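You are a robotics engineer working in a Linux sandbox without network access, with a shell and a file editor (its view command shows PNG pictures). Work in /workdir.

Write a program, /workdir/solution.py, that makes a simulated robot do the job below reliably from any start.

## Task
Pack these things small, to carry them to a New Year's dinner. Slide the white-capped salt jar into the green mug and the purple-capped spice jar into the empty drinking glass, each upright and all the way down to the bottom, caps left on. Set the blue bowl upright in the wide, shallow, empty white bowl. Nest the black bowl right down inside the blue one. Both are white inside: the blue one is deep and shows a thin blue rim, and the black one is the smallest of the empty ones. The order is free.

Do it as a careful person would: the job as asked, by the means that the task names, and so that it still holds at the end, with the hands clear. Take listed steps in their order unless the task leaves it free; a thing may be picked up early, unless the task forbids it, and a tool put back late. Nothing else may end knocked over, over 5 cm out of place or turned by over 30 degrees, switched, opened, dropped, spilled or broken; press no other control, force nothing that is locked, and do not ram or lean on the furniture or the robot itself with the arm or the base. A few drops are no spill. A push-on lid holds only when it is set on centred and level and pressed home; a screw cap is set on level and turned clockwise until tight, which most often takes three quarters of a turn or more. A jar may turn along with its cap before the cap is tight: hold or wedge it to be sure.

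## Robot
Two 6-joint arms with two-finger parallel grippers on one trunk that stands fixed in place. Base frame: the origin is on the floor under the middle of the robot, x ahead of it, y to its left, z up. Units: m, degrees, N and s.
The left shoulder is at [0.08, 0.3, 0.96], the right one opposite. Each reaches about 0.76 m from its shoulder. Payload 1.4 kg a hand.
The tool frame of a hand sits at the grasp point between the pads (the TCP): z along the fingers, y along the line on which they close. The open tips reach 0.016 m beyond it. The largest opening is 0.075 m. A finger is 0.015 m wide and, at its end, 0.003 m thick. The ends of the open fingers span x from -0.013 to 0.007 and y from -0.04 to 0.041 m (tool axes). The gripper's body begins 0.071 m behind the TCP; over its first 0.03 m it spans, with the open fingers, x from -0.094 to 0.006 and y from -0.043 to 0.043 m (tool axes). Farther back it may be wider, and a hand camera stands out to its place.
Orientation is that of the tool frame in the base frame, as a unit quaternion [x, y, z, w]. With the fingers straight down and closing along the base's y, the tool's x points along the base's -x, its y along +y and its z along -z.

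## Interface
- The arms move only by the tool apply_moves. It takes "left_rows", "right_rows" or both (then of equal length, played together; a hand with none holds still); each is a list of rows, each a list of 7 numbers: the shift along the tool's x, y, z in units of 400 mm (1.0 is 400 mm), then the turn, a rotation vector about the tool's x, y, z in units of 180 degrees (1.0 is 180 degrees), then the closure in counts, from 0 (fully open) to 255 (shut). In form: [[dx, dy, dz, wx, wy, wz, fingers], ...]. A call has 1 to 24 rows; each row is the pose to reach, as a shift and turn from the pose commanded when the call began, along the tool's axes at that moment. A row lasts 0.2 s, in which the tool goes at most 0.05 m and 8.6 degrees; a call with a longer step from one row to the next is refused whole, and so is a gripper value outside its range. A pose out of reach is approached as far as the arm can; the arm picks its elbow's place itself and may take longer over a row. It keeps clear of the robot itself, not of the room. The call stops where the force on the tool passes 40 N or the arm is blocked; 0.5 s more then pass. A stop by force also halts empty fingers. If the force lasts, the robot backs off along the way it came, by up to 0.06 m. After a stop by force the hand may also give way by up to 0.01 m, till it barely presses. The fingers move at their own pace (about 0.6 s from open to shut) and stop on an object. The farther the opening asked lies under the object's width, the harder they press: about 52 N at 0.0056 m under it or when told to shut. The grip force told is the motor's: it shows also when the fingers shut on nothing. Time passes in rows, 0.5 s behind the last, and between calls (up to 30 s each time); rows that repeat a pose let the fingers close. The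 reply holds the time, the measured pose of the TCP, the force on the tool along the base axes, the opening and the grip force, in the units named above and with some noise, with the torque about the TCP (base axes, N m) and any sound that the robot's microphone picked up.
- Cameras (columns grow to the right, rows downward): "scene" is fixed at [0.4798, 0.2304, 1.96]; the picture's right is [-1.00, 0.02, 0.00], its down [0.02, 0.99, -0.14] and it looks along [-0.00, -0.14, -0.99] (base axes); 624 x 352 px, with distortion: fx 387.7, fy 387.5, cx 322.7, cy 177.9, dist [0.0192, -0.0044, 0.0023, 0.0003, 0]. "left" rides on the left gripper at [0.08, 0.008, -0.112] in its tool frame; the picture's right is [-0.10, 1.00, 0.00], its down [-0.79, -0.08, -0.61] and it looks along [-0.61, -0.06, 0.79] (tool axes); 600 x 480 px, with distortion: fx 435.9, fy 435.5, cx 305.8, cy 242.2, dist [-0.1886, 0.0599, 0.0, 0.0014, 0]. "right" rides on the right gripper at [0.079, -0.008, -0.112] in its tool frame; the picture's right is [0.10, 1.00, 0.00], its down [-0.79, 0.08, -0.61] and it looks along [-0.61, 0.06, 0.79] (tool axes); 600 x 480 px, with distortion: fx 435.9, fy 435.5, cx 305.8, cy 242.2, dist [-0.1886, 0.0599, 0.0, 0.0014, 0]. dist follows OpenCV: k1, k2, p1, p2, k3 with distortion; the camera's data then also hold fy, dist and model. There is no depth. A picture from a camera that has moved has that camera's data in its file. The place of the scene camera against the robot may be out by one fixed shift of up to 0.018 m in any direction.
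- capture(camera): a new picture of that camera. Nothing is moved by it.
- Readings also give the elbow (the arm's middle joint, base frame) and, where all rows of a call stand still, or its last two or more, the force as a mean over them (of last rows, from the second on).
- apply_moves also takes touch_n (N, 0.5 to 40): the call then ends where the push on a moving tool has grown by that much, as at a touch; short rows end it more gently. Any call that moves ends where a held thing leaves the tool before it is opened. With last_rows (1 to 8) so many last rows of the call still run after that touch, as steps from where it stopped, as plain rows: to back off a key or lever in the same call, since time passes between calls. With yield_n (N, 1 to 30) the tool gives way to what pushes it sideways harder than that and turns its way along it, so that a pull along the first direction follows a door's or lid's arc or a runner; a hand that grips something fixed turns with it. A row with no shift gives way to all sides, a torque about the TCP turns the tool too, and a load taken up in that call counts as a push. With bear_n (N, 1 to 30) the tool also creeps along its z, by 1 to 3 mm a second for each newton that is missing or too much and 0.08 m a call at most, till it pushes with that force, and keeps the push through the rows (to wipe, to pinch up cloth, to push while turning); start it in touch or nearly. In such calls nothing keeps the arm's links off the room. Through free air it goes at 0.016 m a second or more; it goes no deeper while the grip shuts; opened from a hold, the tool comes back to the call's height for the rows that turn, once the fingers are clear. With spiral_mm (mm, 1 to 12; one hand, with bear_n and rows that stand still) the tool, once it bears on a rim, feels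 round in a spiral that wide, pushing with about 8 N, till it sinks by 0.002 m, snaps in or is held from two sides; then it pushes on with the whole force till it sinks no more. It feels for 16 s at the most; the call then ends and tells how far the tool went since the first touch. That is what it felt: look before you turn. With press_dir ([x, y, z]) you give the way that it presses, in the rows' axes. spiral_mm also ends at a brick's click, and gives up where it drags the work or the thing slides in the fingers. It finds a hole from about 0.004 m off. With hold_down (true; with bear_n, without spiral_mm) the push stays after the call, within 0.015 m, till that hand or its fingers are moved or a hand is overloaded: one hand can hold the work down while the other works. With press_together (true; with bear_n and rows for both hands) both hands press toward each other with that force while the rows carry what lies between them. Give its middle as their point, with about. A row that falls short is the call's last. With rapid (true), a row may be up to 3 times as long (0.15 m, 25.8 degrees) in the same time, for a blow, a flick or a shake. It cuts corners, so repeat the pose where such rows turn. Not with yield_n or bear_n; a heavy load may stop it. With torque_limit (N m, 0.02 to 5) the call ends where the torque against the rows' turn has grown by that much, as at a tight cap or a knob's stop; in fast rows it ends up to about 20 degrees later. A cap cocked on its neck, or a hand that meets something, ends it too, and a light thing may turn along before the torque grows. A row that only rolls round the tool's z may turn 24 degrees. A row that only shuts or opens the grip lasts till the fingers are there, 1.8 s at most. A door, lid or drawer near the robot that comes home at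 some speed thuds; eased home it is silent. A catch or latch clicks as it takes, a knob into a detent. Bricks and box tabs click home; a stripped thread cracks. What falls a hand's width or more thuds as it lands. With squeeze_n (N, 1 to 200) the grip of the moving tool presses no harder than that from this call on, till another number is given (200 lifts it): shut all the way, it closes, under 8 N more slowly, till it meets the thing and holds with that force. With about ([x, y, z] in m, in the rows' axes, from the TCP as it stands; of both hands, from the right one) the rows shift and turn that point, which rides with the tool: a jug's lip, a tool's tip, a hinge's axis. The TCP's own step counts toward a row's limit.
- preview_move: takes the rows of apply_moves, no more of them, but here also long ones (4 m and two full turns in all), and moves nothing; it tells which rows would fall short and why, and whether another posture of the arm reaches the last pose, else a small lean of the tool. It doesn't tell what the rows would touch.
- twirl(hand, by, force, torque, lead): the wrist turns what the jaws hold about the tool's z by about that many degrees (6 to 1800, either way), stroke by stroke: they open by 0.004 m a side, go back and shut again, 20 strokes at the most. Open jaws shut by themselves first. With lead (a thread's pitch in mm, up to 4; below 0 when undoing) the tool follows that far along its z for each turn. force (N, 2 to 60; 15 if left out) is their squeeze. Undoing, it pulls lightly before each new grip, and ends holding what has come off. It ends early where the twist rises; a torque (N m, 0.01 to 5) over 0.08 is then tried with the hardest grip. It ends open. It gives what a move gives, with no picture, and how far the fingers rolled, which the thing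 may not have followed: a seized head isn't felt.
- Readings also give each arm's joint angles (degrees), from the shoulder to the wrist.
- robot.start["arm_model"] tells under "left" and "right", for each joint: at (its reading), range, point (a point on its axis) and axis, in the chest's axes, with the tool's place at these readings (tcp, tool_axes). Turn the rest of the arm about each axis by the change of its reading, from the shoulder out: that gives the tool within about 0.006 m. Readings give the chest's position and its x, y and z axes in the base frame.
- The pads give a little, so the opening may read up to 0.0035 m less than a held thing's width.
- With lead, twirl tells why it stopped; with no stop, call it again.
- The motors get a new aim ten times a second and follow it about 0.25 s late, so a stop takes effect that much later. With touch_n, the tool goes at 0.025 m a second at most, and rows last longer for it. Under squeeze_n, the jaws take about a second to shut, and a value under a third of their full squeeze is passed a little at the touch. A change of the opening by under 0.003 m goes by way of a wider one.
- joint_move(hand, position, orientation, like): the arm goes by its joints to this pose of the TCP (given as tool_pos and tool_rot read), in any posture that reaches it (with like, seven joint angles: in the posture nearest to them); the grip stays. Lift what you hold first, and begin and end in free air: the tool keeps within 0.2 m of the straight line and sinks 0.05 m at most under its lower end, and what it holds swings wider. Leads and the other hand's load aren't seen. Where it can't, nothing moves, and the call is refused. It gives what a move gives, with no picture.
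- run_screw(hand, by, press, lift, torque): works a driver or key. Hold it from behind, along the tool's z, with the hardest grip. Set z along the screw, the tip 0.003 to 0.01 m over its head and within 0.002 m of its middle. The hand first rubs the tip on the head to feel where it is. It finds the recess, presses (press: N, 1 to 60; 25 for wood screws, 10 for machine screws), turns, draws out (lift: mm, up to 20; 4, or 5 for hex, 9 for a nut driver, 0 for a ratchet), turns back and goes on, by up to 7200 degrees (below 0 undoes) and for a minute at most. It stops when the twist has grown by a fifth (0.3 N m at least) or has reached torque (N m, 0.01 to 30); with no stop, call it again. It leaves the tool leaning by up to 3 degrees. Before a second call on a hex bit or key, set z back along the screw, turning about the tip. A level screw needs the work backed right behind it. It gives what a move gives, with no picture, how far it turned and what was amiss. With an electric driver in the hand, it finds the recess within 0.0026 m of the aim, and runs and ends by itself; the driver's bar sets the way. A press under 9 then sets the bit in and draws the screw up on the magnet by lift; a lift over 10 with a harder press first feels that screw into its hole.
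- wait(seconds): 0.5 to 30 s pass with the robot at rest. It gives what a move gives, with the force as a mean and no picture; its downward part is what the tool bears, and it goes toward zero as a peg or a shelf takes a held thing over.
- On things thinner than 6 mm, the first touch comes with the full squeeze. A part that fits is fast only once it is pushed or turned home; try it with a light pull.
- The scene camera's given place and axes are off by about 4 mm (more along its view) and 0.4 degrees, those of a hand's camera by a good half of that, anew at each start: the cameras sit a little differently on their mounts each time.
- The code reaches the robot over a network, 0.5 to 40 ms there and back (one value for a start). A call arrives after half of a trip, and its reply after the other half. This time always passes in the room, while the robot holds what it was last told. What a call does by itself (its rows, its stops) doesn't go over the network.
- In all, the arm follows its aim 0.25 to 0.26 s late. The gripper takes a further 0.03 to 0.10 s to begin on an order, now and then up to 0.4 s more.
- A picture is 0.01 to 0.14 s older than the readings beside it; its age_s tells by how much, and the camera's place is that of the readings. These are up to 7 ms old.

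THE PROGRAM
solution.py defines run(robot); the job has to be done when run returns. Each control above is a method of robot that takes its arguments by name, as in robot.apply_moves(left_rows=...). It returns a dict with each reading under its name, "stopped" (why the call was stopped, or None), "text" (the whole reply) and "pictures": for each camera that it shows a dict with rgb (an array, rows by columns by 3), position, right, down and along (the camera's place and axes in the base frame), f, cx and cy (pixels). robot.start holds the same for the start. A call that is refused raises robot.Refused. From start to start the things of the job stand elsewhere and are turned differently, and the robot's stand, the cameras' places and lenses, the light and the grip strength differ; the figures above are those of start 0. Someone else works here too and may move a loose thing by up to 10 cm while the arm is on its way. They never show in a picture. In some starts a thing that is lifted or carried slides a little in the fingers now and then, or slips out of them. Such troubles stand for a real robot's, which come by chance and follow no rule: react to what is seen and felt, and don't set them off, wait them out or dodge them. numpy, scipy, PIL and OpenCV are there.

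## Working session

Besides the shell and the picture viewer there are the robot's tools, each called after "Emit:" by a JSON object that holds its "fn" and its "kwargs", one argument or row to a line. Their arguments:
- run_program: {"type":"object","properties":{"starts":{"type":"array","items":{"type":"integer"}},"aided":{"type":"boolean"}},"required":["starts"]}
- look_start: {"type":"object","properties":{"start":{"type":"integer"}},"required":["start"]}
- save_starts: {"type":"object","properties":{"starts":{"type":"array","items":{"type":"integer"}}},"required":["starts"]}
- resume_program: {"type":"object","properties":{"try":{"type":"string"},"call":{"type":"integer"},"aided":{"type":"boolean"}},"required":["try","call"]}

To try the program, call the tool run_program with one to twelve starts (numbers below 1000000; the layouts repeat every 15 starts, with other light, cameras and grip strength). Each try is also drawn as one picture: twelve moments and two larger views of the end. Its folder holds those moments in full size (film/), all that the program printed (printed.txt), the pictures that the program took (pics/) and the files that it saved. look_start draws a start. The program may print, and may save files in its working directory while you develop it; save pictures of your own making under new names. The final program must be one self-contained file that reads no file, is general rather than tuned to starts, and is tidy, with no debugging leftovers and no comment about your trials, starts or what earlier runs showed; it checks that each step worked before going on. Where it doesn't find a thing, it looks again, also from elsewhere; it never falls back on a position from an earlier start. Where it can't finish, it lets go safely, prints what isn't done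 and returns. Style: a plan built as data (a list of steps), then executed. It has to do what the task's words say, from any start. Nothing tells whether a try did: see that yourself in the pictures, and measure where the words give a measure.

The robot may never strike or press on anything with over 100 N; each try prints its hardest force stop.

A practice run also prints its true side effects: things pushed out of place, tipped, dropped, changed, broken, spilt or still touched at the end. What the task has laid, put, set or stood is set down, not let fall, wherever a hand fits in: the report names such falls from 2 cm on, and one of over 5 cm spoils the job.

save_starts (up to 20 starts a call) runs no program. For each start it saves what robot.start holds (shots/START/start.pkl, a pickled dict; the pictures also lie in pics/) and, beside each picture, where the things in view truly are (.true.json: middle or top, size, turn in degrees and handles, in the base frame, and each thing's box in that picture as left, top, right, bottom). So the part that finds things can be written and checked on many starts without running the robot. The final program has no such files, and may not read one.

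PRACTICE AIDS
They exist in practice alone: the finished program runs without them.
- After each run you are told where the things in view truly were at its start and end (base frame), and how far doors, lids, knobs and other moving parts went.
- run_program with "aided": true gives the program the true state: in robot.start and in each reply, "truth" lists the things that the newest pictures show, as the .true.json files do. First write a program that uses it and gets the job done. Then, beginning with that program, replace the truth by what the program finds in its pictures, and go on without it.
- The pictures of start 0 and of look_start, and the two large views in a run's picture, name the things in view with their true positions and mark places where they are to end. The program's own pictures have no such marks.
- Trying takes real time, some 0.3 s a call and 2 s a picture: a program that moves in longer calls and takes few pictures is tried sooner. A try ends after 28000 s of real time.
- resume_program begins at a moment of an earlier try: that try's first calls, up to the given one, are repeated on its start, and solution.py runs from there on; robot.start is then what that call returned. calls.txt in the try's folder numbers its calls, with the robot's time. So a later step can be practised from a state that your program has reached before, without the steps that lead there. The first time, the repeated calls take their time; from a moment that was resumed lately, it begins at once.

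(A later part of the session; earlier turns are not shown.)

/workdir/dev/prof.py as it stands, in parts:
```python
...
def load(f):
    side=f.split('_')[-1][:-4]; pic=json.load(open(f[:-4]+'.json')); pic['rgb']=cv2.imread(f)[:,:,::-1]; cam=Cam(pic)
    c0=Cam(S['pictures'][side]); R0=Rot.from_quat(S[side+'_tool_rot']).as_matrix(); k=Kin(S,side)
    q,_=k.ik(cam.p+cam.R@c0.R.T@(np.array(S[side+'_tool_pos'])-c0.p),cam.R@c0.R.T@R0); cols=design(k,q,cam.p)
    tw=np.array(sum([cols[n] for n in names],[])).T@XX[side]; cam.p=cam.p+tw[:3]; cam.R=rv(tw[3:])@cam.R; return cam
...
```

```bash
cd /workdir && cat src/p2_vision.py && cat dev/t_det.py && cat dev/vis0.py
```

```text
# ------------------------------------------------------------------ things

# A cue is a colour mix that is higher on one side of an edge, or along a thin line.
Cue = namedtuple("Cue", "mix line strong")
WHITE = Cue((0.15, 0.15, 0.7), False, 0.08)
DARK = Cue((-0.33, -0.33, -0.33), False, 0.12)
GREEN = Cue((-0.5, 1.0, -0.5), False, 0.06)
PURPLE = Cue((0.5, -1.0, 0.5), False, 0.05)
BLUE = Cue((-1.0, 0.0, 1.0), False, 0.08)
BRIGHT_LINE = Cue((0.5, 0.0, 0.5), True, 0.03)
DARK_LINE = Cue((-0.33, -0.33, -0.33), True, 0.03)

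# A ring is a circle round a thing's axis. Its part is "rim" (seen all round from above, cue
# inside), "lid" (the top outline of a solid), or "over"/"under" (on the wall, cue on that side).
Ring = namedtuple("Ring", "cue radius height part")
# Flanks are the two side outlines of a cylinder.
Flanks = namedtuple("Flanks", "cue radius low high")
# The outline is a list of (radius, height); floor is the height at which a thing rests inside.
Shape = namedtuple("Shape", "label outline floor edges")

SHAPES = {
    "white": Shape("white bowl", [(.055, 0), (.085, .036), (.115, .041), (.115, .045)], 0.009,
                   [Ring(WHITE, .115, .044, "rim")]),
    "blue": Shape("blue bowl", [(.034, 0), (.043, .01), (.074, .05), (.095, .085)], 0.011,
                  [Ring(WHITE, .094, .085, "rim")]),
    "black": Shape("black bowl", [(.034, 0), (.043, .01), (.063, .03), (.072, .05), (.075, .068)], 0.01,
                   [Ring(WHITE, .073, .068, "rim")]),
    "mug": Shape("green mug", [(.04, 0), (.04, .095)], 0.007,
                 [Ring(BRIGHT_LINE, .0375, .095, "rim"), Ring(GREEN, .0395, .094, "under"),
                  Flanks(GREEN, .04, .012, .09), Ring(GREEN, .039, .002, "over")]),
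    "glass": Shape("drinking glass", [(.036, 0), (.04, .092)], 0.012,
                   [Ring(DARK_LINE, .039, .091, "rim")]),
    "salt": Shape("salt jar", [(.027, 0), (.027, .083)], 0,
                  [Ring(WHITE, .0265, .083, "lid"), Flanks(WHITE, .0265, .068, .081),
                   Flanks(WHITE, .027, .032, .052), Flanks(BLUE, .027, .024, .029),
                   Ring(BLUE, .027, .0235, "over")]),
    "spice": Shape("spice jar", [(.02, 0), (.02, .089)], 0,
                   [Ring(PURPLE, .0195, .089, "lid"), Flanks(PURPLE, .0195, .074, .087),
                    Ring(PURPLE, .0195, .073, "over"), Flanks(PURPLE, .02, .026, .052),
                    Ring(PURPLE, .02, .024, "over")]),
    "pepper": Shape("pepper jar", [(.02, 0), (.02, .089)], 0, [Ring(DARK, .0195, .089, "lid")]),
    "handle": Shape("mug handle", [(.016, .02), (.016, .086)], 0, []),
}

# Points on an edge, the edge's direction there, and the way to the side with the cue.
Samples = namedtuple("Samples", "cue points along inward")


class Thing:
    """A thing whose pose is at the middle of its foot, with z along its axis.

    For a fit, it may shift along and turn about the axes of pivot by about slack.
    """

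    def __init__(self, name, pose, pivot=None, slack=(.02, .02, .0005, .002, .002, .001)):
        self.name, self.shape, self.pose = name, SHAPES[name], pose
        self.pivot = pivot or pose
        self.slack = np.array(slack)
        self.radius, self.height = self.shape.outline[-1]

    @classmethod
    def standing(cls, name, foot):
        return cls(name, Pose(np.array(foot, float), np.eye(3)))

    @property
    def foot(self):
        return self.pose.p

    @property
    def axis(self):
        return self.pose.R[:, 2]

    @property
    def top(self):
        return self.foot + self.height * self.axis

    @property
    def tilt(self):
        return np.arccos(np.clip(self.axis[2], -1, 1))

    def distance(self, points):
        """How far points lie outside the thing, whose hollow counts as solid."""
        local = (points - self.foot) @ self.pose.R
        spot = np.stack([np.hypot(local[..., 0], local[..., 1]), local[..., 2]], -1)
        outline = np.array(self.shape.outline)
        corners = np.vstack([[-1, outline[0, 1]], outline, [-1, outline[-1, 1]]])
        gap = np.inf
        for a, b in zip(corners, corners[1:]):
            share = np.clip((spot - a) @ (b - a) / dot(b - a, b - a), 0, 1)
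            gap = np.minimum(gap, np.linalg.norm(spot - a - share[..., None] * (b - a), axis=-1))
        wall = np.interp(spot[..., 1], outline[:, 1], outline[:, 0], left=0, right=0)
        return np.where(spot[..., 0] < wall, -gap, gap)

    def skin(self):
        """Points on the outside, in the thing's own axes."""
        around = level(np.arange(12) * np.pi / 6)
        return np.vstack([radius * around + height * UP for radius, height in self.shape.outline])

    def samples(self, view):
        """The thing's edges as the view would show them."""
        eye = (view.pose.p - self.foot) @ self.pose.R
        per_metre = view.focal[0] / np.linalg.norm(eye - self.height * UP) / 2.5
        for edge in self.shape.edges:
            make = ring_samples if isinstance(edge, Ring) else flank_samples
            points, along, inward = make(edge, eye, per_metre)
            if len(points):
                yield Samples(edge.cue, self.pose.to_base(points),
                              along @ self.pose.R.T, inward @ self.pose.R.T)


def ring_samples(ring, eye, per_metre):
    count = int(np.clip(2 * np.pi * ring.radius * per_metre, 36, 150))
    outward = level(np.arange(count) * 2 * np.pi / count)
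    points = ring.radius * outward + ring.height * UP
    to_eye = unit(eye - points)
    facing, above = dot(outward, to_eye), to_eye[:, 2]
    if ring.part == "rim":
        seen, inward = above > 0.1, -outward
    elif ring.part == "lid":
        seen = np.where(above > 0, (facing < 0.1) | (above > 0.5), facing > 0.1)
        inward = np.where(above[:, None] > 0, -outward, -UP)
    else:
        seen, inward = facing > 0.3, 0 * outward + (UP if ring.part == "over" else -UP)
    return points[seen], np.cross(UP, outward)[seen], inward[seen]


def flank_samples(flanks, eye, per_metre):
    away = np.hypot(*eye[:2])
    count = min(int((flanks.high - flanks.low) * per_metre * away / np.linalg.norm(eye)), 40)
    spread = np.arccos(min(flanks.radius / away, 1.0))
    outward = np.repeat(level(heading_of(eye) + np.array([spread, -spread])), count, 0)
    heights = np.tile(np.linspace(flanks.low, flanks.high, count), 2)
    return flanks.radius * outward + heights[:, None] * UP, UP + 0 * outward, -outward


# Corners of a finger as (x, thickness, z) in tool axes, from the tip to the root.
FINGER_OUTSIDE = [(.007, .0027, .016), (.007, .0075, -.011), (.007, .024, -.052)]
FINGER_BACK = [(-.005, 0, .016), (-.05, 0, -.029)]


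def finger_points(corners, opening, side):
    corners = np.array(corners, float)
    return corners * [1, side, 1] + [0, side * opening / 2, 0]


class Fingers:
    """The outline of a hand's own open fingers, in tool axes."""

    name = "fingers"
    pose = pivot = Pose(np.zeros(3), np.eye(3))
    slack = np.full(6, 1e-5)

    def samples(self, view):
        for side in (1, -1):
            for corners, inward in ((FINGER_OUTSIDE, -side), (FINGER_BACK, side)):
                line = finger_points(corners, FULL_OPENING, side)
                for a, b in zip(line, line[1:]):
                    points = a + np.linspace(0.15, 0.85, 20)[:, None] * (b - a)
                    yield Samples(DARK, points, unit(b - a) + 0 * points, [0, inward, 0] + 0 * points)


# ------------------------------------------------------------------ vision

def sample(image, pixels):
    """Interpolates a one-channel image at any array of pixel places."""
    places = pixels.reshape(-1, 2).astype(np.float32)
    padded = np.zeros((len(places) // 1024 + 1, 1024, 2), np.float32)
    padded.reshape(-1, 2)[:len(places)] = places
    values = cv2.remap(image, padded, None, cv2.INTER_LINEAR, borderMode=cv2.BORDER_REPLICATE)
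    return values.ravel()[:len(places)].reshape(pixels.shape[:-1])


class View:
    """A picture with its camera's pose. A fit may move the pose from guess by about slack."""

    def __init__(self, picture):
        self.rgb = np.asarray(picture["rgb"], np.float32)
        self.focal = np.array([picture["f"], picture.get("fy", picture["f"])])
        self.centre = np.array([picture["cx"], picture["cy"]])
        self.dist = np.array(picture.get("dist", np.zeros(5)))
        self.told = Pose(np.array(picture["position"], float),
                         axes_of(picture["right"], picture["down"], picture["along"]))
        self.pose = self.guess = self.told
        self.slack = np.full(6, 1e-4)
        self.free = np.zeros(self.rgb.shape[:2], np.float32)
        self.free[3:-3, 3:-3] = 1
        self.cached = {}

    def project(self, points, pose=None):
        pose = pose or self.pose
        local = (points - pose.p) @ pose.R
        depth = np.maximum(local[..., 2], 1e-3)
        x, y = local[..., 0] / depth, local[..., 1] / depth
        r2 = np.minimum(x * x + y * y, 1.5)
        k1, k2, p1, p2, k3 = self.dist
        gain = 1 + r2 * (k1 + r2 * (k2 + r2 * k3))
        bent = np.stack([x * gain + 2 * p1 * x * y + p2 * (r2 + 2 * x * x),
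                         y * gain + p1 * (r2 + 2 * y * y) + 2 * p2 * x * y], -1)
        return np.clip(bent * self.focal + self.centre, -3000, 3000)

    def hide(self, points, margin=4):
        """Leaves out the part of the picture that a convex solid covers."""
        hull = cv2.convexHull(self.project(points).round().astype(np.int32))
        cv2.fillConvexPoly(self.free, hull, 0)
        cv2.polylines(self.free, [hull], True, 0, 2 * margin)

    def shows(self, pixels):
        return sample(self.free, pixels) > 0.99

    def colours(self, blur):
        """The blurred picture, scaled so that its usual colour is white."""
        if blur not in self.cached:
            usual = np.percentile(self.rgb[self.free > 0][::7], 70, axis=0) + 1
            self.cached[blur] = cv2.GaussianBlur(self.rgb / usual.astype(np.float32), (0, 0), blur)
        return self.cached[blur]

    def channel(self, cue, blur):
        if (cue, blur) not in self.cached:
            self.cached[cue, blur] = self.colours(blur) @ np.float32(cue.mix)
        return self.cached[cue, blur]

    def edge_pixels(self, edge):
        """Where an edge's samples lie in the picture, and its normals toward the cue."""
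        pixels = self.project(edge.points)
        along = unit(self.project(edge.points + 1e-4 * edge.along) - pixels)
        normals = along[:, ::-1] * [1, -1]
        inward = self.project(edge.points + 1e-4 * edge.inward) - pixels
        return pixels, normals * np.sign(dot(normals, inward))[:, None]

    def response(self, cue, pixels, normals, blur):
        """How strongly the cue shows across given normals, and what speaks against it."""
        image = self.channel(cue, blur)
        across = normals * (2.0 if cue.line else 1.3) * blur
        along = across[..., ::-1] * [1, -1]
        inside, outside = sample(image, pixels + across), sample(image, pixels - across)
        against = np.abs(sample(image, pixels + along) - sample(image, pixels - along))
        if cue.line:
            return (sample(image, pixels) - np.maximum(inside, outside)) / cue.strong, against / cue.strong / 2
        return (inside - outside) / cue.strong, against / cue.strong

    def edge_offsets(self, cue, pixels, normals, reach):
        """For each pixel, how far along its normal the best edge lies, and whether there is one."""
        steps = np.arange(-reach - 0.5, reach + 0.6, 0.5)
        places = pixels[:, None] + steps[:, None] * normals[:, None]
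        strength, against = self.response(cue, places, normals[:, None], 0.9)
        before, middle, after = strength[:, :-2], strength[:, 1:-1], strength[:, 2:]
        peak = (middle >= before) & (middle > after) & (middle > 0.3) & (middle > 1.5 * against[:, 1:-1])
        peak &= self.shows(places[:, 1:-1])
        merit = peak * np.sqrt(np.clip(middle, 0, 4)) * np.exp(-1.2 * (steps[1:-1] / reach)**2)
        best = np.arange(len(pixels)), merit.argmax(1)
        bend = np.minimum(before[best] - 2 * middle[best] + after[best], -1e-6)
        nudge = np.clip(0.25 * (before[best] - after[best]) / bend, -0.5, 0.5)
        return steps[1:-1][best[1]] + nudge, merit[best] > 0

    def match(self, things, blur, shifts=np.zeros((1, 2))):
        """How well the things' edges match the picture, for each shift in pixels."""
        total = np.zeros(len(shifts))
        for thing in things:
            for edge in thing.samples(self):
                pixels, normals = self.edge_pixels(edge)
                places = pixels[::2] + shifts[:, None]
                strength, against = self.response(edge.cue, places, normals[::2], blur)
                total += (np.clip(strength - against, 0, 1) * self.shows(places)).sum(1)
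        return total


# Of a thing's edge samples: how many the views show, and how many lie on an edge there.
class Support(namedtuple("Support", "shown found")):
    def good(self, count=14, share=0.45):
        return self.found >= count and self.found >= share * self.shown


def fit(views, things, reaches, view_spread=None):
    """Moves views and things, within their slack, till the things' edges lie on the pictures'.

    reaches gives the search width in pixels for each round. view_spread may give the joint
    covariance of the views' poses. Returns the Support of each thing by name.
    """
    starts = [thing.pose for thing in things]
    priors = [np.diag(view.slack**2) for view in views] if view_spread is None else [view_spread]
    for thing in things:
        axes = block_diag(thing.pivot.R, thing.pivot.R)
        priors.append(axes @ np.diag(thing.slack**2) @ axes.T)
    stiffness = np.linalg.inv(block_diag(*priors))
    state = np.concatenate([view.guess.twist_to(view.pose) for view in views] + [np.zeros(6 * len(things))])
    for reach in reaches:
        slopes, offsets, found, owners = edge_equations(views, things, state, reach)
        step = np.zeros(len(state))
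        for _ in range(5):
            weights = found / (1 + ((offsets - slopes @ step) / (0.3 * reach))**2)**2
            step = np.linalg.solve(slopes.T @ (weights[:, None] * slopes) + stiffness,
                                   slopes.T @ (weights * offsets) - stiffness @ state)
        state += step
        twists = state.reshape(-1, 6)
        for view, twist in zip(views, twists):
            view.pose = view.guess.twisted(twist)
        for thing, start, twist in zip(things, starts, twists[len(views):]):
            thing.pose = start.turned_about(thing.pivot.p, turn(twist[3:])).shifted(twist[:3])
    found &= np.abs(offsets - slopes @ step) < 1.5
    return {thing.name: Support((owners == index).sum(), found[owners == index].sum())
            for index, thing in enumerate(things)}


def edge_equations(views, things, state, reach):
    """One linear equation for each edge sample that a view shows."""
    twists = state.reshape(-1, 6)
    parts = [(np.zeros((0, len(state))), np.zeros(0), np.zeros(0, bool), np.zeros(0))]
    for v, view in enumerate(views):
        for t, thing in enumerate(things, len(views)):
            for edge in thing.samples(view):
                pixels, normals = view.edge_pixels(edge)
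                shown = view.shows(pixels)
                if not shown.any():
                    continue
                points, pixels, normals = edge.points[shown], pixels[shown], normals[shown]
                nudged = view.project(points[:, None] + 1e-5 * np.eye(3))
                pull = dot(nudged - pixels[:, None], normals[:, None]) / 1e-5
                slopes = np.zeros((len(points), len(twists), 6))
                slopes[:, v] = -np.hstack([pull, np.cross(points - view.pose.p, pull)])
                slopes[:, t] = np.hstack([pull, np.cross(points - thing.pivot.p - twists[t, :3], pull)])
                parts.append((slopes.reshape(len(points), -1),
                              *view.edge_offsets(edge.cue, pixels, normals, reach),
                              np.full(len(points), t - len(views))))
    return [np.concatenate(column) for column in zip(*parts)]


def shift_grid(reach, step):
    steps = np.arange(-reach, reach + 0.1, step)
    return np.stack(np.meshgrid(steps, steps), -1).reshape(-1, 2)


def aim_roughly(view, things):
    """Turns a view whose axes may be several degrees out onto the things that it shows."""
    shifts, options = shift_grid(75, 3), []
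    for roll in np.radians(np.arange(-6, 6.1, 2)):
        view.pose = Pose(view.guess.p, view.guess.R @ turn([0, 0, roll]))
        match = view.match(things, 2.2, shifts)
        right, down = shifts[match.argmax()] / view.focal
        options.append((match.max(), view.pose.R @ turn([down, -right, 0])))
    view.pose = Pose(view.guess.p, max(options, key=lambda option: option[0])[1])


CELL = 0.002
AREA = np.stack(np.meshgrid(np.arange(0.24, 1.0, CELL), np.arange(-0.8, 0.8, CELL), [0.0],
                            indexing="ij"), -1)[:, :, 0]


def ring_places(view, name, base, count=6):
    """The feet, on the height base, at which a thing's top ring is best seen, with their scores."""
    ring = SHAPES[name].edges[0]
    pixels = view.project(AREA + (base + ring.height) * UP)
    image, shown = sample(view.channel(ring.cue, 0.8), pixels), view.shows(pixels).astype(np.float32)
    width = 1.5 * np.linalg.norm(view.pose.p[2] - base) / view.focal[0] / CELL
    width = max(width, 1.5)

    def moved(layer, shift):
        return cv2.warpAffine(layer, np.float32([[1, 0, -shift[1]], [0, 1, -shift[0]]]), layer.shape[::-1],
                              borderMode=cv2.BORDER_REPLICATE)

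    score = np.zeros(image.shape, np.float32)
    directions = level(np.arange(32) * np.pi / 16)
    for outward in directions:
        inside, outside = moved(image, -width * outward), moved(image, width * outward)
        along = width * np.cross(UP, outward)
        against = np.abs(moved(image, along) - moved(image, -along))
        strength = image - np.maximum(inside, outside) - against / 4 if ring.cue.line else inside - outside - against
        score += moved(np.clip(strength / ring.cue.strong, 0, 1) * shown, ring.radius / CELL * outward)
    peaks = np.argwhere((score == cv2.dilate(score, np.ones((11, 11)))) & (score > 0.15 * len(directions)))
    places = [(score[i, j] / len(directions), AREA[i, j] + base * UP) for i, j in peaks]
    return sorted(places, key=lambda place: -place[0])[:count]


def colours_at(view, points):
    """The colours at those of the points that the view shows."""
    pixels = view.project(points)
    pixels = pixels[view.shows(pixels)]
    colours = view.colours(0.6)
    return np.stack([sample(np.ascontiguousarray(colours[..., k]), pixels) for k in range(3)], -1)


def disc_points(thing, inner, outer, height):
    radii = np.linspace(inner, outer, 7)[:, None, None]
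    return thing.pose.to_base((radii * level(np.arange(24) * np.pi / 12)).reshape(-1, 3) + height * UP)


import sys,pickle,json,time
sys.path.insert(0,'/workdir/dev')
from vis0 import truth_rims
exec(open('/workdir/src/p1_base.py').read()+open('/workdir/src/p2_vision.py').read())
np.set_printoptions(linewidth=220,suppress=True,precision=2)
S=pickle.load(open('/workdir/shots/0/start.pkl','rb'))
for side in('left','right'):
    ch=Chain(S['arm_model'][side],np.array(S['chest position'])); P=Pose(np.array(S[side+'_tool_pos']),Rotation.from_quat(S[side+'_tool_rot']).as_matrix())
    q,_=ch.joints(P); print(np.degrees(q),np.degrees(ch.limits).ravel(),np.abs(P.twist_to(ch.place(q)[0])).max(),ch.crossing*1e3,ch.upper,ch.fore,ch.link)
P=Pose(np.array([.5,-.1,1.1]),tool_axes(.5,.9,.7)); q,_=ch.joints(P); print(np.abs(P.twist_to(ch.place(q)[0])).max(), tool_axes(0.,0.))
res={k:[] for k in SHAPES if k not in('handle','pepper')}
for s in range(20):
    S=pickle.load(open(f'/workdir/shots/{s}/start.pkl','rb')); rims=truth_rims(json.load(open(f'/workdir/shots/{s}/pics/000_scene.true.json'))['things']); v=View(S['pictures']['scene'])
    t=time.time()
    for k in res:
        pl=ring_places(v,k,COUNTER,10); d=[np.hypot(*(p-rims[k][0])[:2]) for _,p in pl]; i=int(np.argmin(d))
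        oth=[(sc,p) for j,(sc,p) in enumerate(pl) if j!=i]
        res[k].append((pl[i][0] if d[i]<0.03 else 0,oth[0][0] if oth else 0))
print(time.time()-t)
for k in res: print(k,'true',np.array(res[k])[:,0],'\n    other',np.array(res[k])[:,1])
import numpy as np,cv2,pickle
from kin import *
class Cam:
    def __init__(s,pic):
        s.rgb=pic['rgb']; s.p=np.array(pic['position'],float)
        u,_,v=np.linalg.svd(np.array([pic['right'],pic['down'],pic['along']],float).T); s.R=u@v
        s.f=np.array([pic['f'],pic.get('fy',pic['f'])]); s.c=np.array([pic['cx'],pic['cy']]); s.d=np.array(pic.get('dist',np.zeros(5)),float)
    def proj(s,X,p=None,R=None):
        p=s.p if p is None else p; R=s.R if R is None else R
        v=(X-p)@R; z=np.maximum(v[...,2],1e-3); x=v[...,0]/z; y=v[...,1]/z
        r2=np.minimum(x*x+y*y,2.0); k1,k2,p1,p2,k3=s.d; g=1+r2*(k1+r2*(k2+r2*k3))
        return np.stack([x*g+2*p1*x*y+p2*(r2+2*x*x),y*g+p1*(r2+2*y*y)+2*p2*x*y],-1)*s.f+s.c
def circle(c,r,n=90):
    a=np.arange(n)*2*np.pi/n
    return np.asarray(c)+r*np.stack([np.cos(a),np.sin(a),0*a],1)
def truth_rims(T):
    T={t['name']:t for t in T}; o={}
    for n,k,r in(('noodle bowl','blue',0.095),('pasta bowl','white',0.115),('cereal bowl','black',0.075),('tumbler','glass',0.04),('coarse salt jar','salt',0.0265),('garlic powder jar','spice',0.0195),('mug','mug',0.04)):
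        if n not in T: continue
        c=np.r_[T[n]['centre'][:2],T[n]['foot_top_z'][1]]
        if k in('salt','spice'): c[2]+=0.003
        if k=='mug':
            a=np.radians(T[n]['yaw']); c[:2]-=0.018*np.array([np.cos(a),np.sin(a)])
        o[k]=(c,r)
    return o
def dots(im,uv,col,sc=1):
    for u in uv:
        x,y=int(round((u[0]+.5)*sc-.5)),int(round((u[1]+.5)*sc-.5))
        if 0<=x<im.shape[1] and 0<=y<im.shape[0]: im[y,x]=col
def grid(ims,cols):
    ims=list(ims)
    while len(ims)%cols: ims.append(np.zeros_like(ims[0]))
    return np.vstack([np.hstack(ims[i:i+cols]) for i in range(0,len(ims),cols)])
```

View /workdir/start0/pics/000_scene.png

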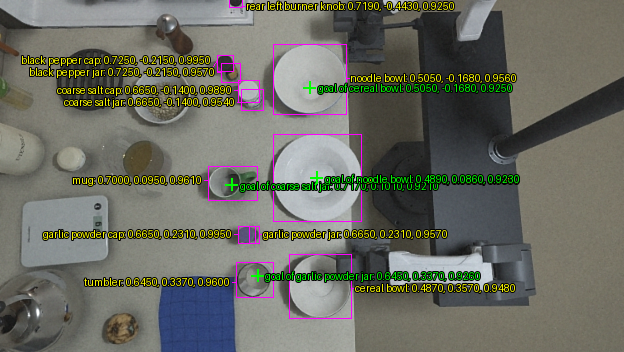

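```bash
cd /workdir && cat dev/feas2.py dev/mv0.py dev/fake.py dev/cal2.py dev/mont.py; python3 -c "
import json
t=json.load(open('shots/0/pics/000_scene.true.json'))
for x in t['things']: print(x)
print([k for k in t if k!='things'])
"; ls runs runs/*
```

```text
import pickle,json,numpy as np
from kin import *
from vis0 import truth_rims
Z=0.914
PROF=dict(black=[(.034,0),(.043,.01),(.063,.03),(.072,.05),(.075,.068)],blue=[(.034,0),(.043,.01),(.074,.05),(.095,.085)],white=[(.055,0),(.085,.036),(.115,.041),(.115,.045)],
 mug=[(.04,0),(.04,.095)],glass=[(.036,0),(.04,.092)],salt=[(.027,0),(.027,.083)],spice=[(.02,0),(.02,.089)],pepper=[(.02,0),(.02,.089)],handle=[(.016,.02),(.016,.085)])
def sdist(name,pos,X):
    P=np.array([(-1,PROF[name][0][1])]+PROF[name]+[(-1,PROF[name][-1][1])]); u=np.stack([np.hypot(*(X[:,:2]-pos[:2]).T),X[:,2]-pos[2]],1)
    a,b=P[:-1],P[1:]; t=np.clip(((u[:,None]-a)*(b-a)).sum(-1)/((b-a)**2).sum(-1),0,1); d=np.linalg.norm(u[:,None]-a-t[...,None]*(b-a),axis=-1).min(1)
    ins=(u[:,1]>P[0,1])&(u[:,1]<P[-1,1])&(u[:,0]<np.interp(u[:,1],P[1:-1,1],P[1:-1,0])); return np.where(ins,-d,d)
def hand(w,sg):
    o=[(0.085,0.008*sg,-0.118,0.017)]+[(x,0.004*sg,-0.115,0.006) for x in(0.06,0.04,0.02)]
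    o+=[(0.006,y,z,0) for y in(-.043,0,.043) for z in(-.071,-.1)]+[(-.043,0,z,.035) for z in(-.13,-.17,-.21)]+[(-.043,0,-.24,.04)]
    f=[(0.007,s*(w/2+t),z,0) for s in(1,-1) for z,t in((.016,.003),(0,.005),(-.02,.011),(-.04,.019),(-.06,.024))]
    return np.array(o),np.array(f)
def clear(p,R,w,sg,W,skip):
    o,f=hand(w,sg); best=(1,None)
    for pts,sk in((o,()),(f,skip)):
        X=p+pts[:,:3]@R.T; best=min(best,((X[:,2]-pts[:,3]-Z).min(),'counter'))
        for n,pos in W.items():
            if n not in sk: best=min(best,((sdist(n,pos,X)-pts[:,3]).min(),n))
    return best
def options(k,sg,xy,z,w,W,skip,lean=0):
    out={}
    h=np.degrees(np.arctan2(xy[1]-k.pt[0][1],xy[0]-k.pt[0][0]))
    for th in range(40,84,3):
        best=None
        for yaw in range(-45,46,5):
            R=tool(h+yaw,th); p=np.r_[xy,z]-0.008*R[:,2]; c=clear(p,R,w,sg,W,skip)
            if best and c[0]<=best[0]+1e-4: continue
            if np.linalg.norm(p+R@[-.043,0,-.24]-k.pt[1])>0.55: continue
            q,e=k.ik(p,R,it=30)
            if e<5e-4 and q[2]>np.radians(20): best=(c[0],c[1],yaw)
        if best: out[th]=best
    return out
def fmt(o):
    if not o: return '-'
    th=max(o,key=lambda t:o[t][0]); g=[t for t in o if o[t][0]>0.01]
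    return f'{o[th][0]*1e3:.0f}mm/{o[th][1][:5]}/y{o[th][2]}/'+(f'[{g[0]}-{g[-1]}]' if g else f'XX{th}')
if __name__=='__main__':
  for s in range(11,15):
    d=pickle.load(open(f'../shots/{s}/start.pkl','rb')); T=json.load(open(f'../shots/{s}/pics/000_scene.true.json'))['things']
    W={k:np.r_[c[:2],Z] for k,(c,r) in truth_rims(T).items()}; m=[t for t in T if t['name']=='mug'][0]; W['handle']=np.r_[np.array(m['handles'][0][:2])+0.1*(np.array(m['handles'][0][:2])-W['mug'][:2]),Z]
    W['pepper']=W['salt']+[0.06,-0.075,0]; K={a:Kin(d,a) for a in('left','right')}
    W2=dict(W); W2['blue']=W['white']+[0,0,0.009]; del W2['black']
    print(s,'salt L',fmt(options(K['left'],1,W['salt'][:2],0.994,.075,W2,['salt'])),'R',fmt(options(K['right'],-1,W['salt'][:2],0.994,.075,W2,['salt'])),
      '| mug L',fmt(options(K['left'],1,W['mug'][:2],1.017,.06,{k:v for k,v in W2.items() if k!='salt'},['mug','handle'])),'R',fmt(options(K['right'],-1,W['mug'][:2],1.017,.06,{k:v for k,v in W2.items() if k!='salt'},['mug','handle'])),
      '| spice first',fmt(options(K['left'],1,W['spice'][:2],1.0,.06,W,['spice'])),fmt(options(K['left'],1,W['glass'][:2],1.013,.05,{k:v for k,v in W.items() if k!='spice'},['glass'])),'last',fmt(options(K['left'],1,W['spice'][:2],1.0,.06,W2,['spice'])),fmt(options(K['left'],1,W['glass'][:2],1.013,.05,{k:v for k,v in W2.items() if k!='spice'},['glass'])))
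import pickle,time
_f=open('debug.txt','w')
def dbg(*a): print(*a,file=_f,flush=True)
CAMT=np.array([0.08,0,-0.112])
class Arm:
    def __init__(s,robot,side):
        s.r=robot; s.side=side; s.k=Kin(robot.start,side); s.upd(robot.start); s.grip=0
        s.cp,s.cR=s.p.copy(),s.R.copy(); s.sg=1 if side=='left' else -1
    def upd(s,d):
        s.d=d; s.p=np.array(d[s.side+'_tool_pos']); s.R=Rot.from_quat(d[s.side+'_tool_rot']).as_matrix()
        s.q=np.radians(np.array(d[s.side+'_joint angles'])[J]); s.F=np.array(d[s.side+'_contact_force']); s.w=d[s.side+'_grip_width']
    def ok(s,p,R,q=None):
        q,e=s.k.ik(np.array(p,float),R,q)
        m=np.radians(2.5)
        return q if e<3e-4 and (q>s.k.rng[:,0]+m).all() and (q<s.k.rng[:,1]-m).all() and q[2]>np.radians(20) else None
    def play(s,poses,hold=0,quiet=False,**kw):
        poses=list(poses)+[poses[-1]]*hold
        while poses:
            part,poses=poses[:20],poses[20:]
            rows=[[*(s.cR.T@(p-s.cp)/0.4),*(Rot.from_matrix(s.cR.T@R).as_rotvec()/np.pi),s.grip] for p,R in part]
            d=s.r.apply_moves(**{s.side+'_rows':rows},**kw); s.upd(d)
            s.cp,s.cR=part[-1]
            if not quiet or d['stopped']: dbg(s.side[0],'t',d['clock'],'cmd',s.cp.round(3),'err',((s.p-s.cp)*1e3).round(1),'deg',np.degrees(Rot.from_matrix(s.R@s.cR.T).as_rotvec()).round(1),'F',s.F,'w',s.w,'q',np.degrees(s.q).round(0),d['stopped'] or '')
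            if d['stopped']:
                s.cp,s.cR=s.p.copy(),s.R.copy(); return d
        return d
    def line(s,p,R=None,step=0.03,ang=6,**kw):
        if R is None: R=s.cR
        p=np.array(p,float); w=Rot.from_matrix(s.cR.T@R).as_rotvec()
        n=int(max(1,np.ceil(np.linalg.norm(p-s.cp)/step),np.ceil(np.degrees(np.linalg.norm(w))/ang)))
        poses=[(s.cp+(p-s.cp)*i/n,s.cR@rv(w*i/n)) for i in range(1,n+1)]
        q=s.q
        for pp,RR in poses:
            q,e=s.k.ik(pp,RR,q); assert e<1e-3,('infeasible',pp,np.degrees(q))
        return s.play(poses,**kw)
    def jpath(s,q0,q1,step=0.04,ang=7.5):
        ps=[s.k.fk(q0+(q1-q0)*t) for t in np.linspace(0,1,21)]
        L=max(np.linalg.norm(a[0]-b[0]) for a,b in zip(ps,ps[1:]))*20
        A=max(np.degrees(Rot.from_matrix(a[1].T@b[1]).magnitude()) for a,b in zip(ps,ps[1:]))*20
        n=int(max(1,np.ceil(L/step),np.ceil(A/ang)))
        return [s.k.fk(q0+(q1-q0)*i/n) for i in range(1,n+1)]
    def joint(s,p,R,**kw):
        q0,_=s.k.ik(s.cp,s.cR,s.q); q1=s.ok(p,R); assert q1 is not None,('no ik',p)
        return s.play(s.jpath(q0,q1),**kw)
    def rise(s):
        y=s.cp[1]; h=np.degrees(np.arctan2(y-0.3*s.sg,s.cp[0]-0.06))
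        s.line(s.cp+[-0.03,0,0.02]); s.line(s.cp+[0,0,0.115]); s.joint([0.33,y,1.16],tool(h,32))
LOG=[]
def snap(robot,cam,tag=''):
    d=robot.capture(camera=cam); d['tag']=tag; LOG.append(d); return d
def dump(robot):
    pickle.dump({'start':robot.start,'log':LOG},open('log.pkl','wb'))
"""Kinematics-only stand-in for the robot, to catch crashes before a real try."""
import pickle,json,sys,runpy,numpy as np
from kin import *
class Fake:
    class Refused(Exception): pass
    def __init__(s,n):
        s.start=pickle.load(open(f'/workdir/shots/{n}/start.pkl','rb'))
        s.start['truth']=json.load(open(f'/workdir/shots/{n}/pics/000_scene.true.json'))['things']
        s.d=dict(s.start); s.K={a:Kin(s.start,a) for a in('left','right')}
    def apply_moves(s,left_rows=None,right_rows=None,**kw):
        d=dict(s.d)
        for a,rows in(('left',left_rows),('right',right_rows)):
            if not rows: continue
            p0=np.array(d[a+'_tool_pos']);R0=Rot.from_quat(d[a+'_tool_rot']).as_matrix(); q=np.radians(np.array(d[a+'_joint angles'])[J])
            assert len(rows)<=24; last=np.zeros(6)
            for r in rows:
                r=np.array(r); assert np.linalg.norm(r[:3]-last[:3])*0.4<=0.05
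                assert np.degrees(Rot.from_matrix(rv(last[3:6]*np.pi).T@rv(r[3:6]*np.pi)).magnitude())<=8.6; last=r
                p=p0+R0@r[:3]*0.4; R=R0@rv(r[3:6]*np.pi); q,e=s.K[a].ik(p,R,q)
                if e>1e-3: print('SHORT',a,p,e)
            d[a+'_tool_pos']=list(p); d[a+'_tool_rot']=list(Rot.from_matrix(R).as_quat()); qq=np.zeros(7); qq[J]=np.degrees(q); d[a+'_joint angles']=list(qq)
            d[a+'_grip_width']=0.075*(1-r[6]/255)
        s.d=d; return dict(d)
    def capture(s,camera): return dict(s.d)
    def wait(s,seconds): return dict(s.d)
if __name__=='__main__':
    import os; os.chdir('/tmp'); runpy.run_path('/workdir/solution.py')['run'](Fake(int(sys.argv[1])))
from vis0 import *
np.set_printoptions(linewidth=200,suppress=True)
def design(k,q,cam_p):
    """columns: twist (translation at cam_p, rotation) for each parameter"""
    p,R,P,A=k.fk(q,True); cols={}
    jc=[np.r_[np.cross(A[i],cam_p-P[i]),A[i]] for i in range(6)]
    cols['joint']=jc
    cols['base_t']=[np.r_[e,0,0,0] for e in np.eye(3)]
    cols['base_r']=[np.r_[np.cross(e,cam_p-P[0]),e] for e in np.eye(3)[:2]]
    cols['tool_t']=[np.r_[R[:,i],0,0,0] for i in range(3)]
    cols['tool_r']=[np.r_[0,0,0,R[:,i]] for i in range(3)]
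    M=[(1.4,(P[1]+P[2])/2,1),(1.0,(P[2]+P[3])/2,2),(0.45,P[3],2),(0.4,P[4],3),(0.4,P[5],4),(0.7,p+R@[-0.043,0,-0.09],5)]
    tau=np.array([sum(A[i]@np.cross(c-P[i],[0,0,-9.81*m]) for m,c,l in M if l>=i) for i in range(6)])
    cols['sag']=[jc[i]*tau[i] for i in (1,2,3,4)]
    cols['gain']=[jc[i]*(q[i]-k.q0[i]) for i in range(6)]
    return cols
SIG=dict(joint=0.035,base_t=0.01,base_r=0.01,tool_t=0.006,tool_r=0.006,sag=0.005,gain=0.02)
for run in('004_start0','004_start2'):
  S=pickle.load(open(f'../runs/{run}/log.pkl','rb'))['start']; O=pickle.load(open(f'../runs/{run}/poses.pkl','rb'))
  for side in('left','right'):
    k=Kin(S,side); oo=[o for o in O if o['side']==side and o['n']>200]
    for names in (['joint','tool_t','tool_r'],['joint','tool_t','tool_r','base_t'],['joint','tool_t','tool_r','sag'],['joint','tool_t','tool_r','base_t','sag'],['joint','tool_t','tool_r','base_t','base_r','sag','gain']):
        A=[];b=[]
        for o in oo:
            c=Cam(o['d']['pictures'][side]); cols=design(k,o['q'],c.p); A.append(np.array(sum([cols[n] for n in names],[])).T)
            b.append(np.r_[o['p']-c.p,Rot.from_matrix(o['R']@c.R.T).as_rotvec()])
        sig=np.concatenate([[SIG[n]]*len(cols[n]) for n in names]); W=np.array([1e3]*3+[250]*3)
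        AA=np.vstack([a*W[:,None] for a in A]); bb=np.concatenate([x*W for x in b])
        x=np.linalg.solve(AA.T@AA+np.diag(sig**-2),AA.T@bb); r=np.array([bi-a@x for a,bi in zip(A,b)])
        print(run,side[0],'+'.join(names),'res mm',(r[:,:3].std(0)*1e3).round(1),'deg',np.degrees(r[:,3:].std(0)).round(2))
        if len(names)==5:
            i=0
            for n in names:
                m=len(cols[n]); print('       ',n,(x[i:i+m]*(1e3 if n.endswith('_t') else 57.3)).round(2),end=''); i+=m
            print()
import sys,cv2,numpy as np
out=sys.argv[1]; cols=int(sys.argv[2]); sc=float(sys.argv[3]); ims=[]
for f in sys.argv[4:]:
    im=cv2.imread(f); im=cv2.resize(im,None,fx=sc,fy=sc,interpolation=cv2.INTER_AREA if sc<1 else cv2.INTER_CUBIC)
    cv2.putText(im,f.split('/')[-1][:-4],(5,15),0,0.5,(0,255,255),1); ims.append(im)
H=max(i.shape[0] for i in ims); W=max(i.shape[1] for i in ims)
ims=[cv2.copyMakeBorder(i,0,H-i.shape[0],0,W-i.shape[1],0) for i in ims]
while len(ims)%cols: ims.append(np.zeros_like(ims[0]))
cv2.imwrite(out,np.vstack([np.hstack(ims[i:i+cols]) for i in range(0,len(ims),cols)]))
{'name': 'coarse salt jar', 'centre': [0.665, -0.14, 0.954], 'size': [0.054, 0.054, 0.08], 'yaw': -90.0, 'tilt': 0, 'foot_top_z': [0.914, 0.994], 'box': [241, 89, 263, 110]}
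{'name': 'mug', 'centre': [0.7, 0.095, 0.961], 'size': [0.116, 0.078, 0.095], 'yaw': -161.0, 'tilt': 0, 'foot_top_z': [0.914, 1.009], 'handles': [[0.649, 0.078, 0.969]], 'box': [208, 166, 257, 200]}
{'name': 'garlic powder jar', 'centre': [0.665, 0.231, 0.957], 'size': [0.04, 0.04, 0.086], 'yaw': -162.0, 'tilt': 0, 'foot_top_z': [0.914, 1.0], 'box': [249, 226, 259, 243]}
{'name': 'tumbler', 'centre': [0.645, 0.337, 0.96], 'size': [0.08, 0.078, 0.092], 'yaw': -78.0, 'tilt': 0, 'foot_top_z': [0.914, 1.006], 'box': [236, 262, 273, 297]}
{'name': 'noodle bowl', 'centre': [0.505, -0.168, 0.956], 'size': [0.19, 0.187, 0.085], 'yaw': -72.0, 'tilt': 0, 'foot_top_z': [0.914, 0.999], 'box': [273, 44, 346, 114]}
{'name': 'pasta bowl', 'centre': [0.489, 0.086, 0.936], 'size': [0.23, 0.226, 0.045], 'yaw': -180.0, 'tilt': 0, 'foot_top_z': [0.914, 0.959], 'box': [273, 134, 361, 221]}
{'name': 'cereal bowl', 'centre': [0.487, 0.357, 0.948], 'size': [0.15, 0.148, 0.068], 'yaw': -95.0, 'tilt': 0, 'foot_top_z': [0.914, 0.982], 'box': [289, 254, 351, 318]}
{'name': 'top drawer', 'centre': [0.628, -0.199, 0.784], 'handles': [[0.396, -0.199, 0.801]], 'moves': 'slides', 'axis': [-1.0, 0.0, 0.0], 'now': 0.0, 'shut_open': [0.0, 0.475]}
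{'name': 'garlic powder cap', 'centre': [0.665, 0.231, 0.995], 'size': [0.039, 0.039, 0.016], 'yaw': -162.0, 'tilt': 0, 'foot_top_z': [0.987, 1.003], 'box': [238, 226, 255, 243]}
{'name': 'pan cupboard door', 'centre': [0.429, 0.291, 0.513], 'handles': [[0.396, 0.088, 0.752]], 'moves': 'turns', 'axis': [0.0, 0.0, -1.0], 'pivot': [0.42, 0.528, 0.512], 'now': 0.0, 'shut_open': [0.0, 108.0]}
{'name': 'coarse salt cap', 'centre': [0.665, -0.14, 0.989], 'size': [0.053, 0.053, 0.016], 'yaw': -90.0, 'tilt': 0, 'foot_top_z': [0.981, 0.997], 'box': [238, 80, 259, 102]}
{'name': 'second drawer', 'centre': [0.628, -0.199, 0.639], 'handles': [[0.396, -0.199, 0.656]], 'moves': 'slides', 'axis': [-1.0, 0.0, 0.0], 'now': 0.0, 'shut_open': [0.0, 0.475]}
{'name': 'black pepper jar', 'centre': [0.725, -0.215, 0.957], 'size': [0.04, 0.04, 0.086], 'yaw': -70.0, 'tilt': 0, 'foot_top_z': [0.914, 1.0], 'box': [221, 63, 240, 82]}
{'name': 'rear left burner knob', 'centre': [0.719, -0.443, 0.925], 'handles': [[0.719, -0.443, 0.934]], 'moves': 'turns', 'axis': [0.0, 0.0, 1.0], 'pivot': [0.719, -0.443, 0.916], 'now': 0.0, 'shut_open': [0.0, 150.0], 'box': [229, -3, 242, 7]}
{'name': 'black pepper cap', 'centre': [0.725, -0.215, 0.995], 'size': [0.039, 0.039, 0.016], 'yaw': -70.0, 'tilt': 0, 'foot_top_z': [0.987, 1.003], 'box': [217, 55, 233, 71]}
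['time_s']
runs:
002_start0
003_start0
003_start2
004_start0
004_start2
005_start0

runs/002_start0:
calls.txt
film
film.png
log.pkl
pics
printed.txt
solution.py

runs/003_start0:
calls.txt
film
film.png
pics
printed.txt
solution.py

runs/003_start2:
calls.txt
film
film.png
pics
printed.txt
solution.py

runs/004_start0:
calls.txt
film
film.png
log.pkl
pics
poses.pkl
printed.txt
solution.py

runs/004_start2:
calls.txt
film
film.png
log.pkl
pics
poses.pkl
printed.txt
solution.py

runs/005_start0:
calls.txt
debug.txt
film
film.png
pics
printed.txt
solution.py
```

```bash
cd /workdir && python3 dev/mont.py view/m.png 3 1 shots/{1,3,5,7,8,11,12,13,14}/pics/000_scene.png
```

```text
(no output)
```

View /workdir/view/m.png

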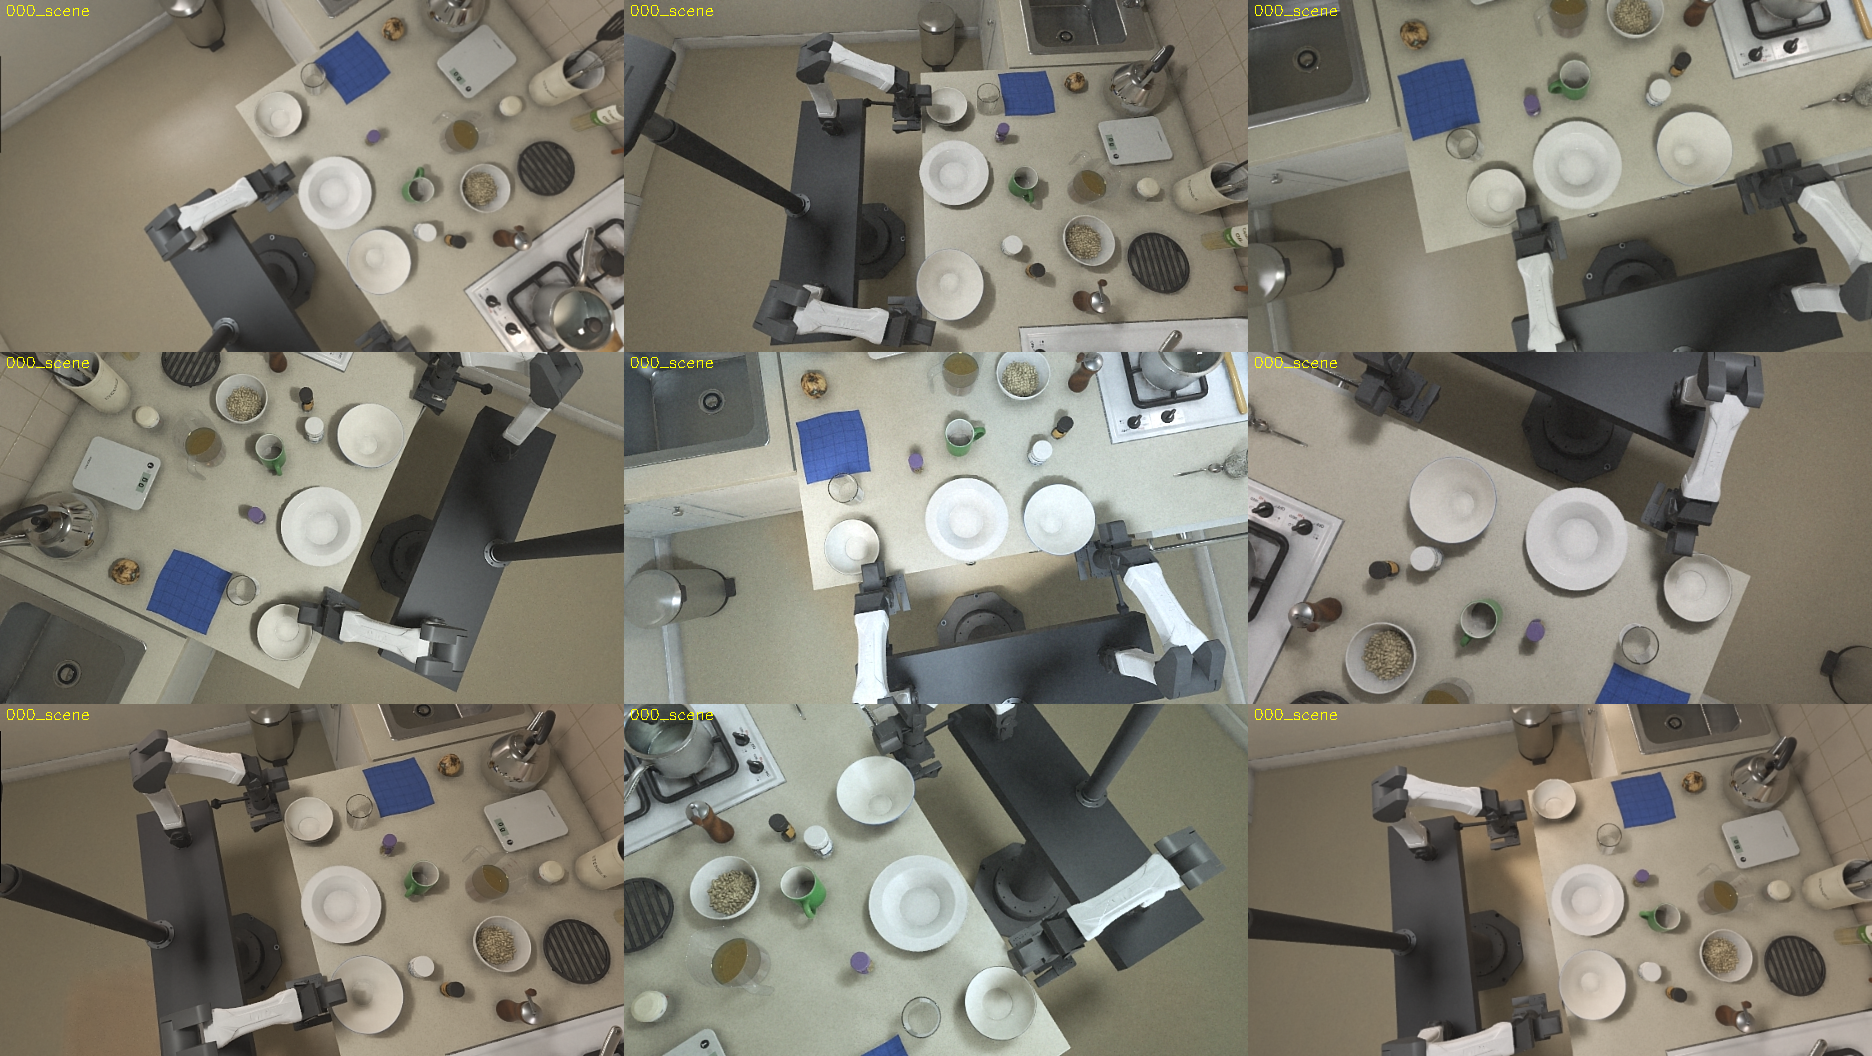

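```bash
cd /workdir && ls runs/004_start0/pics | grep png | tr '\n' ' '; ls runs/005_start0/pics | grep png | tr '\n' ' '; cat dev/fing.py; python3 dev/mont.py view/m.png 3 1 $(ls runs/004_start0/pics/*left.png | sed -n '1p;3p;8p;12p;17p;21p')
```

```text
000_left.png 000_right.png 000_scene.png 011_scene.png 013_left.png 016_left.png 018_left.png 021_left.png 023_left.png 025_left.png 028_left.png 030_left.png 032_left.png 035_left.png 037_left.png 040_left.png 042_left.png 045_left.png 047_left.png 050_left.png 052_left.png 054_left.png 057_left.png 059_left.png 061_left.png 064_left.png 069_right.png 071_right.png 073_right.png 076_right.png 078_right.png 080_right.png 083_right.png 085_right.png 087_right.png 090_right.png 092_right.png 094_right.png 097_right.png 099_right.png 101_right.png 104_right.png 106_right.png 108_right.png 111_right.png 113_right.png 115_right.png 118_right.png 000_left.png 000_right.png 000_scene.png 013_left.png 018_left.png 024_right.png 031_left.png 036_left.png from vis0 import *
np.set_printoptions(linewidth=200,suppress=True)
res=0.0001; acc={'left':[],'right':[]}
for s in range(20):
    S=pickle.load(open(f'../shots/{s}/start.pkl','rb'))
    for side in acc:
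        c=Cam(S['pictures'][side]); R0=Rot.from_quat(S[side+'_tool_rot']).as_matrix(); p0=np.array(S[side+'_tool_pos'])
        ys=np.arange(-0.07,0.07,res); zs=np.arange(0.03,-0.06,-res); Y,Z=np.meshgrid(ys,zs); X=np.stack([0*Y+0.007,Y,Z],-1)@R0.T+p0
        g=cv2.remap(c.rgb,c.proj(X).astype(np.float32),None,cv2.INTER_LINEAR).mean(2); o=[]
        for sg in(-1,1):
            j=np.abs(ys-sg*0.04)<0.012; sub=g[:,j]; dark=np.median(sub[(zs<0)&(zs>-0.01)][:,80:160]); th=(dark+np.median(sub[zs>0.024]))/2
            m=(sub<th).astype(np.uint8); n,lab=cv2.connectedComponents(m); m=lab==np.bincount(lab[350][lab[350]>0]).argmax() if m[350].any() else m>0
            i=np.argmax(m.any(1)); o+=[zs[i]*1e3,ys[j][m[i+30]].mean()*1e3 if m[i+30].any() else np.nan]
        acc[side].append(o+list(R0.T@(c.p-p0)*1e3))
for side in acc:
    a=np.array(acc[side]); print(side,'tipz,y (neg) tipz,y (pos), cam'); print(a[:10].round(1)); print('median',np.nanmedian(a,0).round(1),'mad-std',(1.48*np.nanmedian(np.abs(a-np.nanmedian(a,0)),0)).round(1))
```

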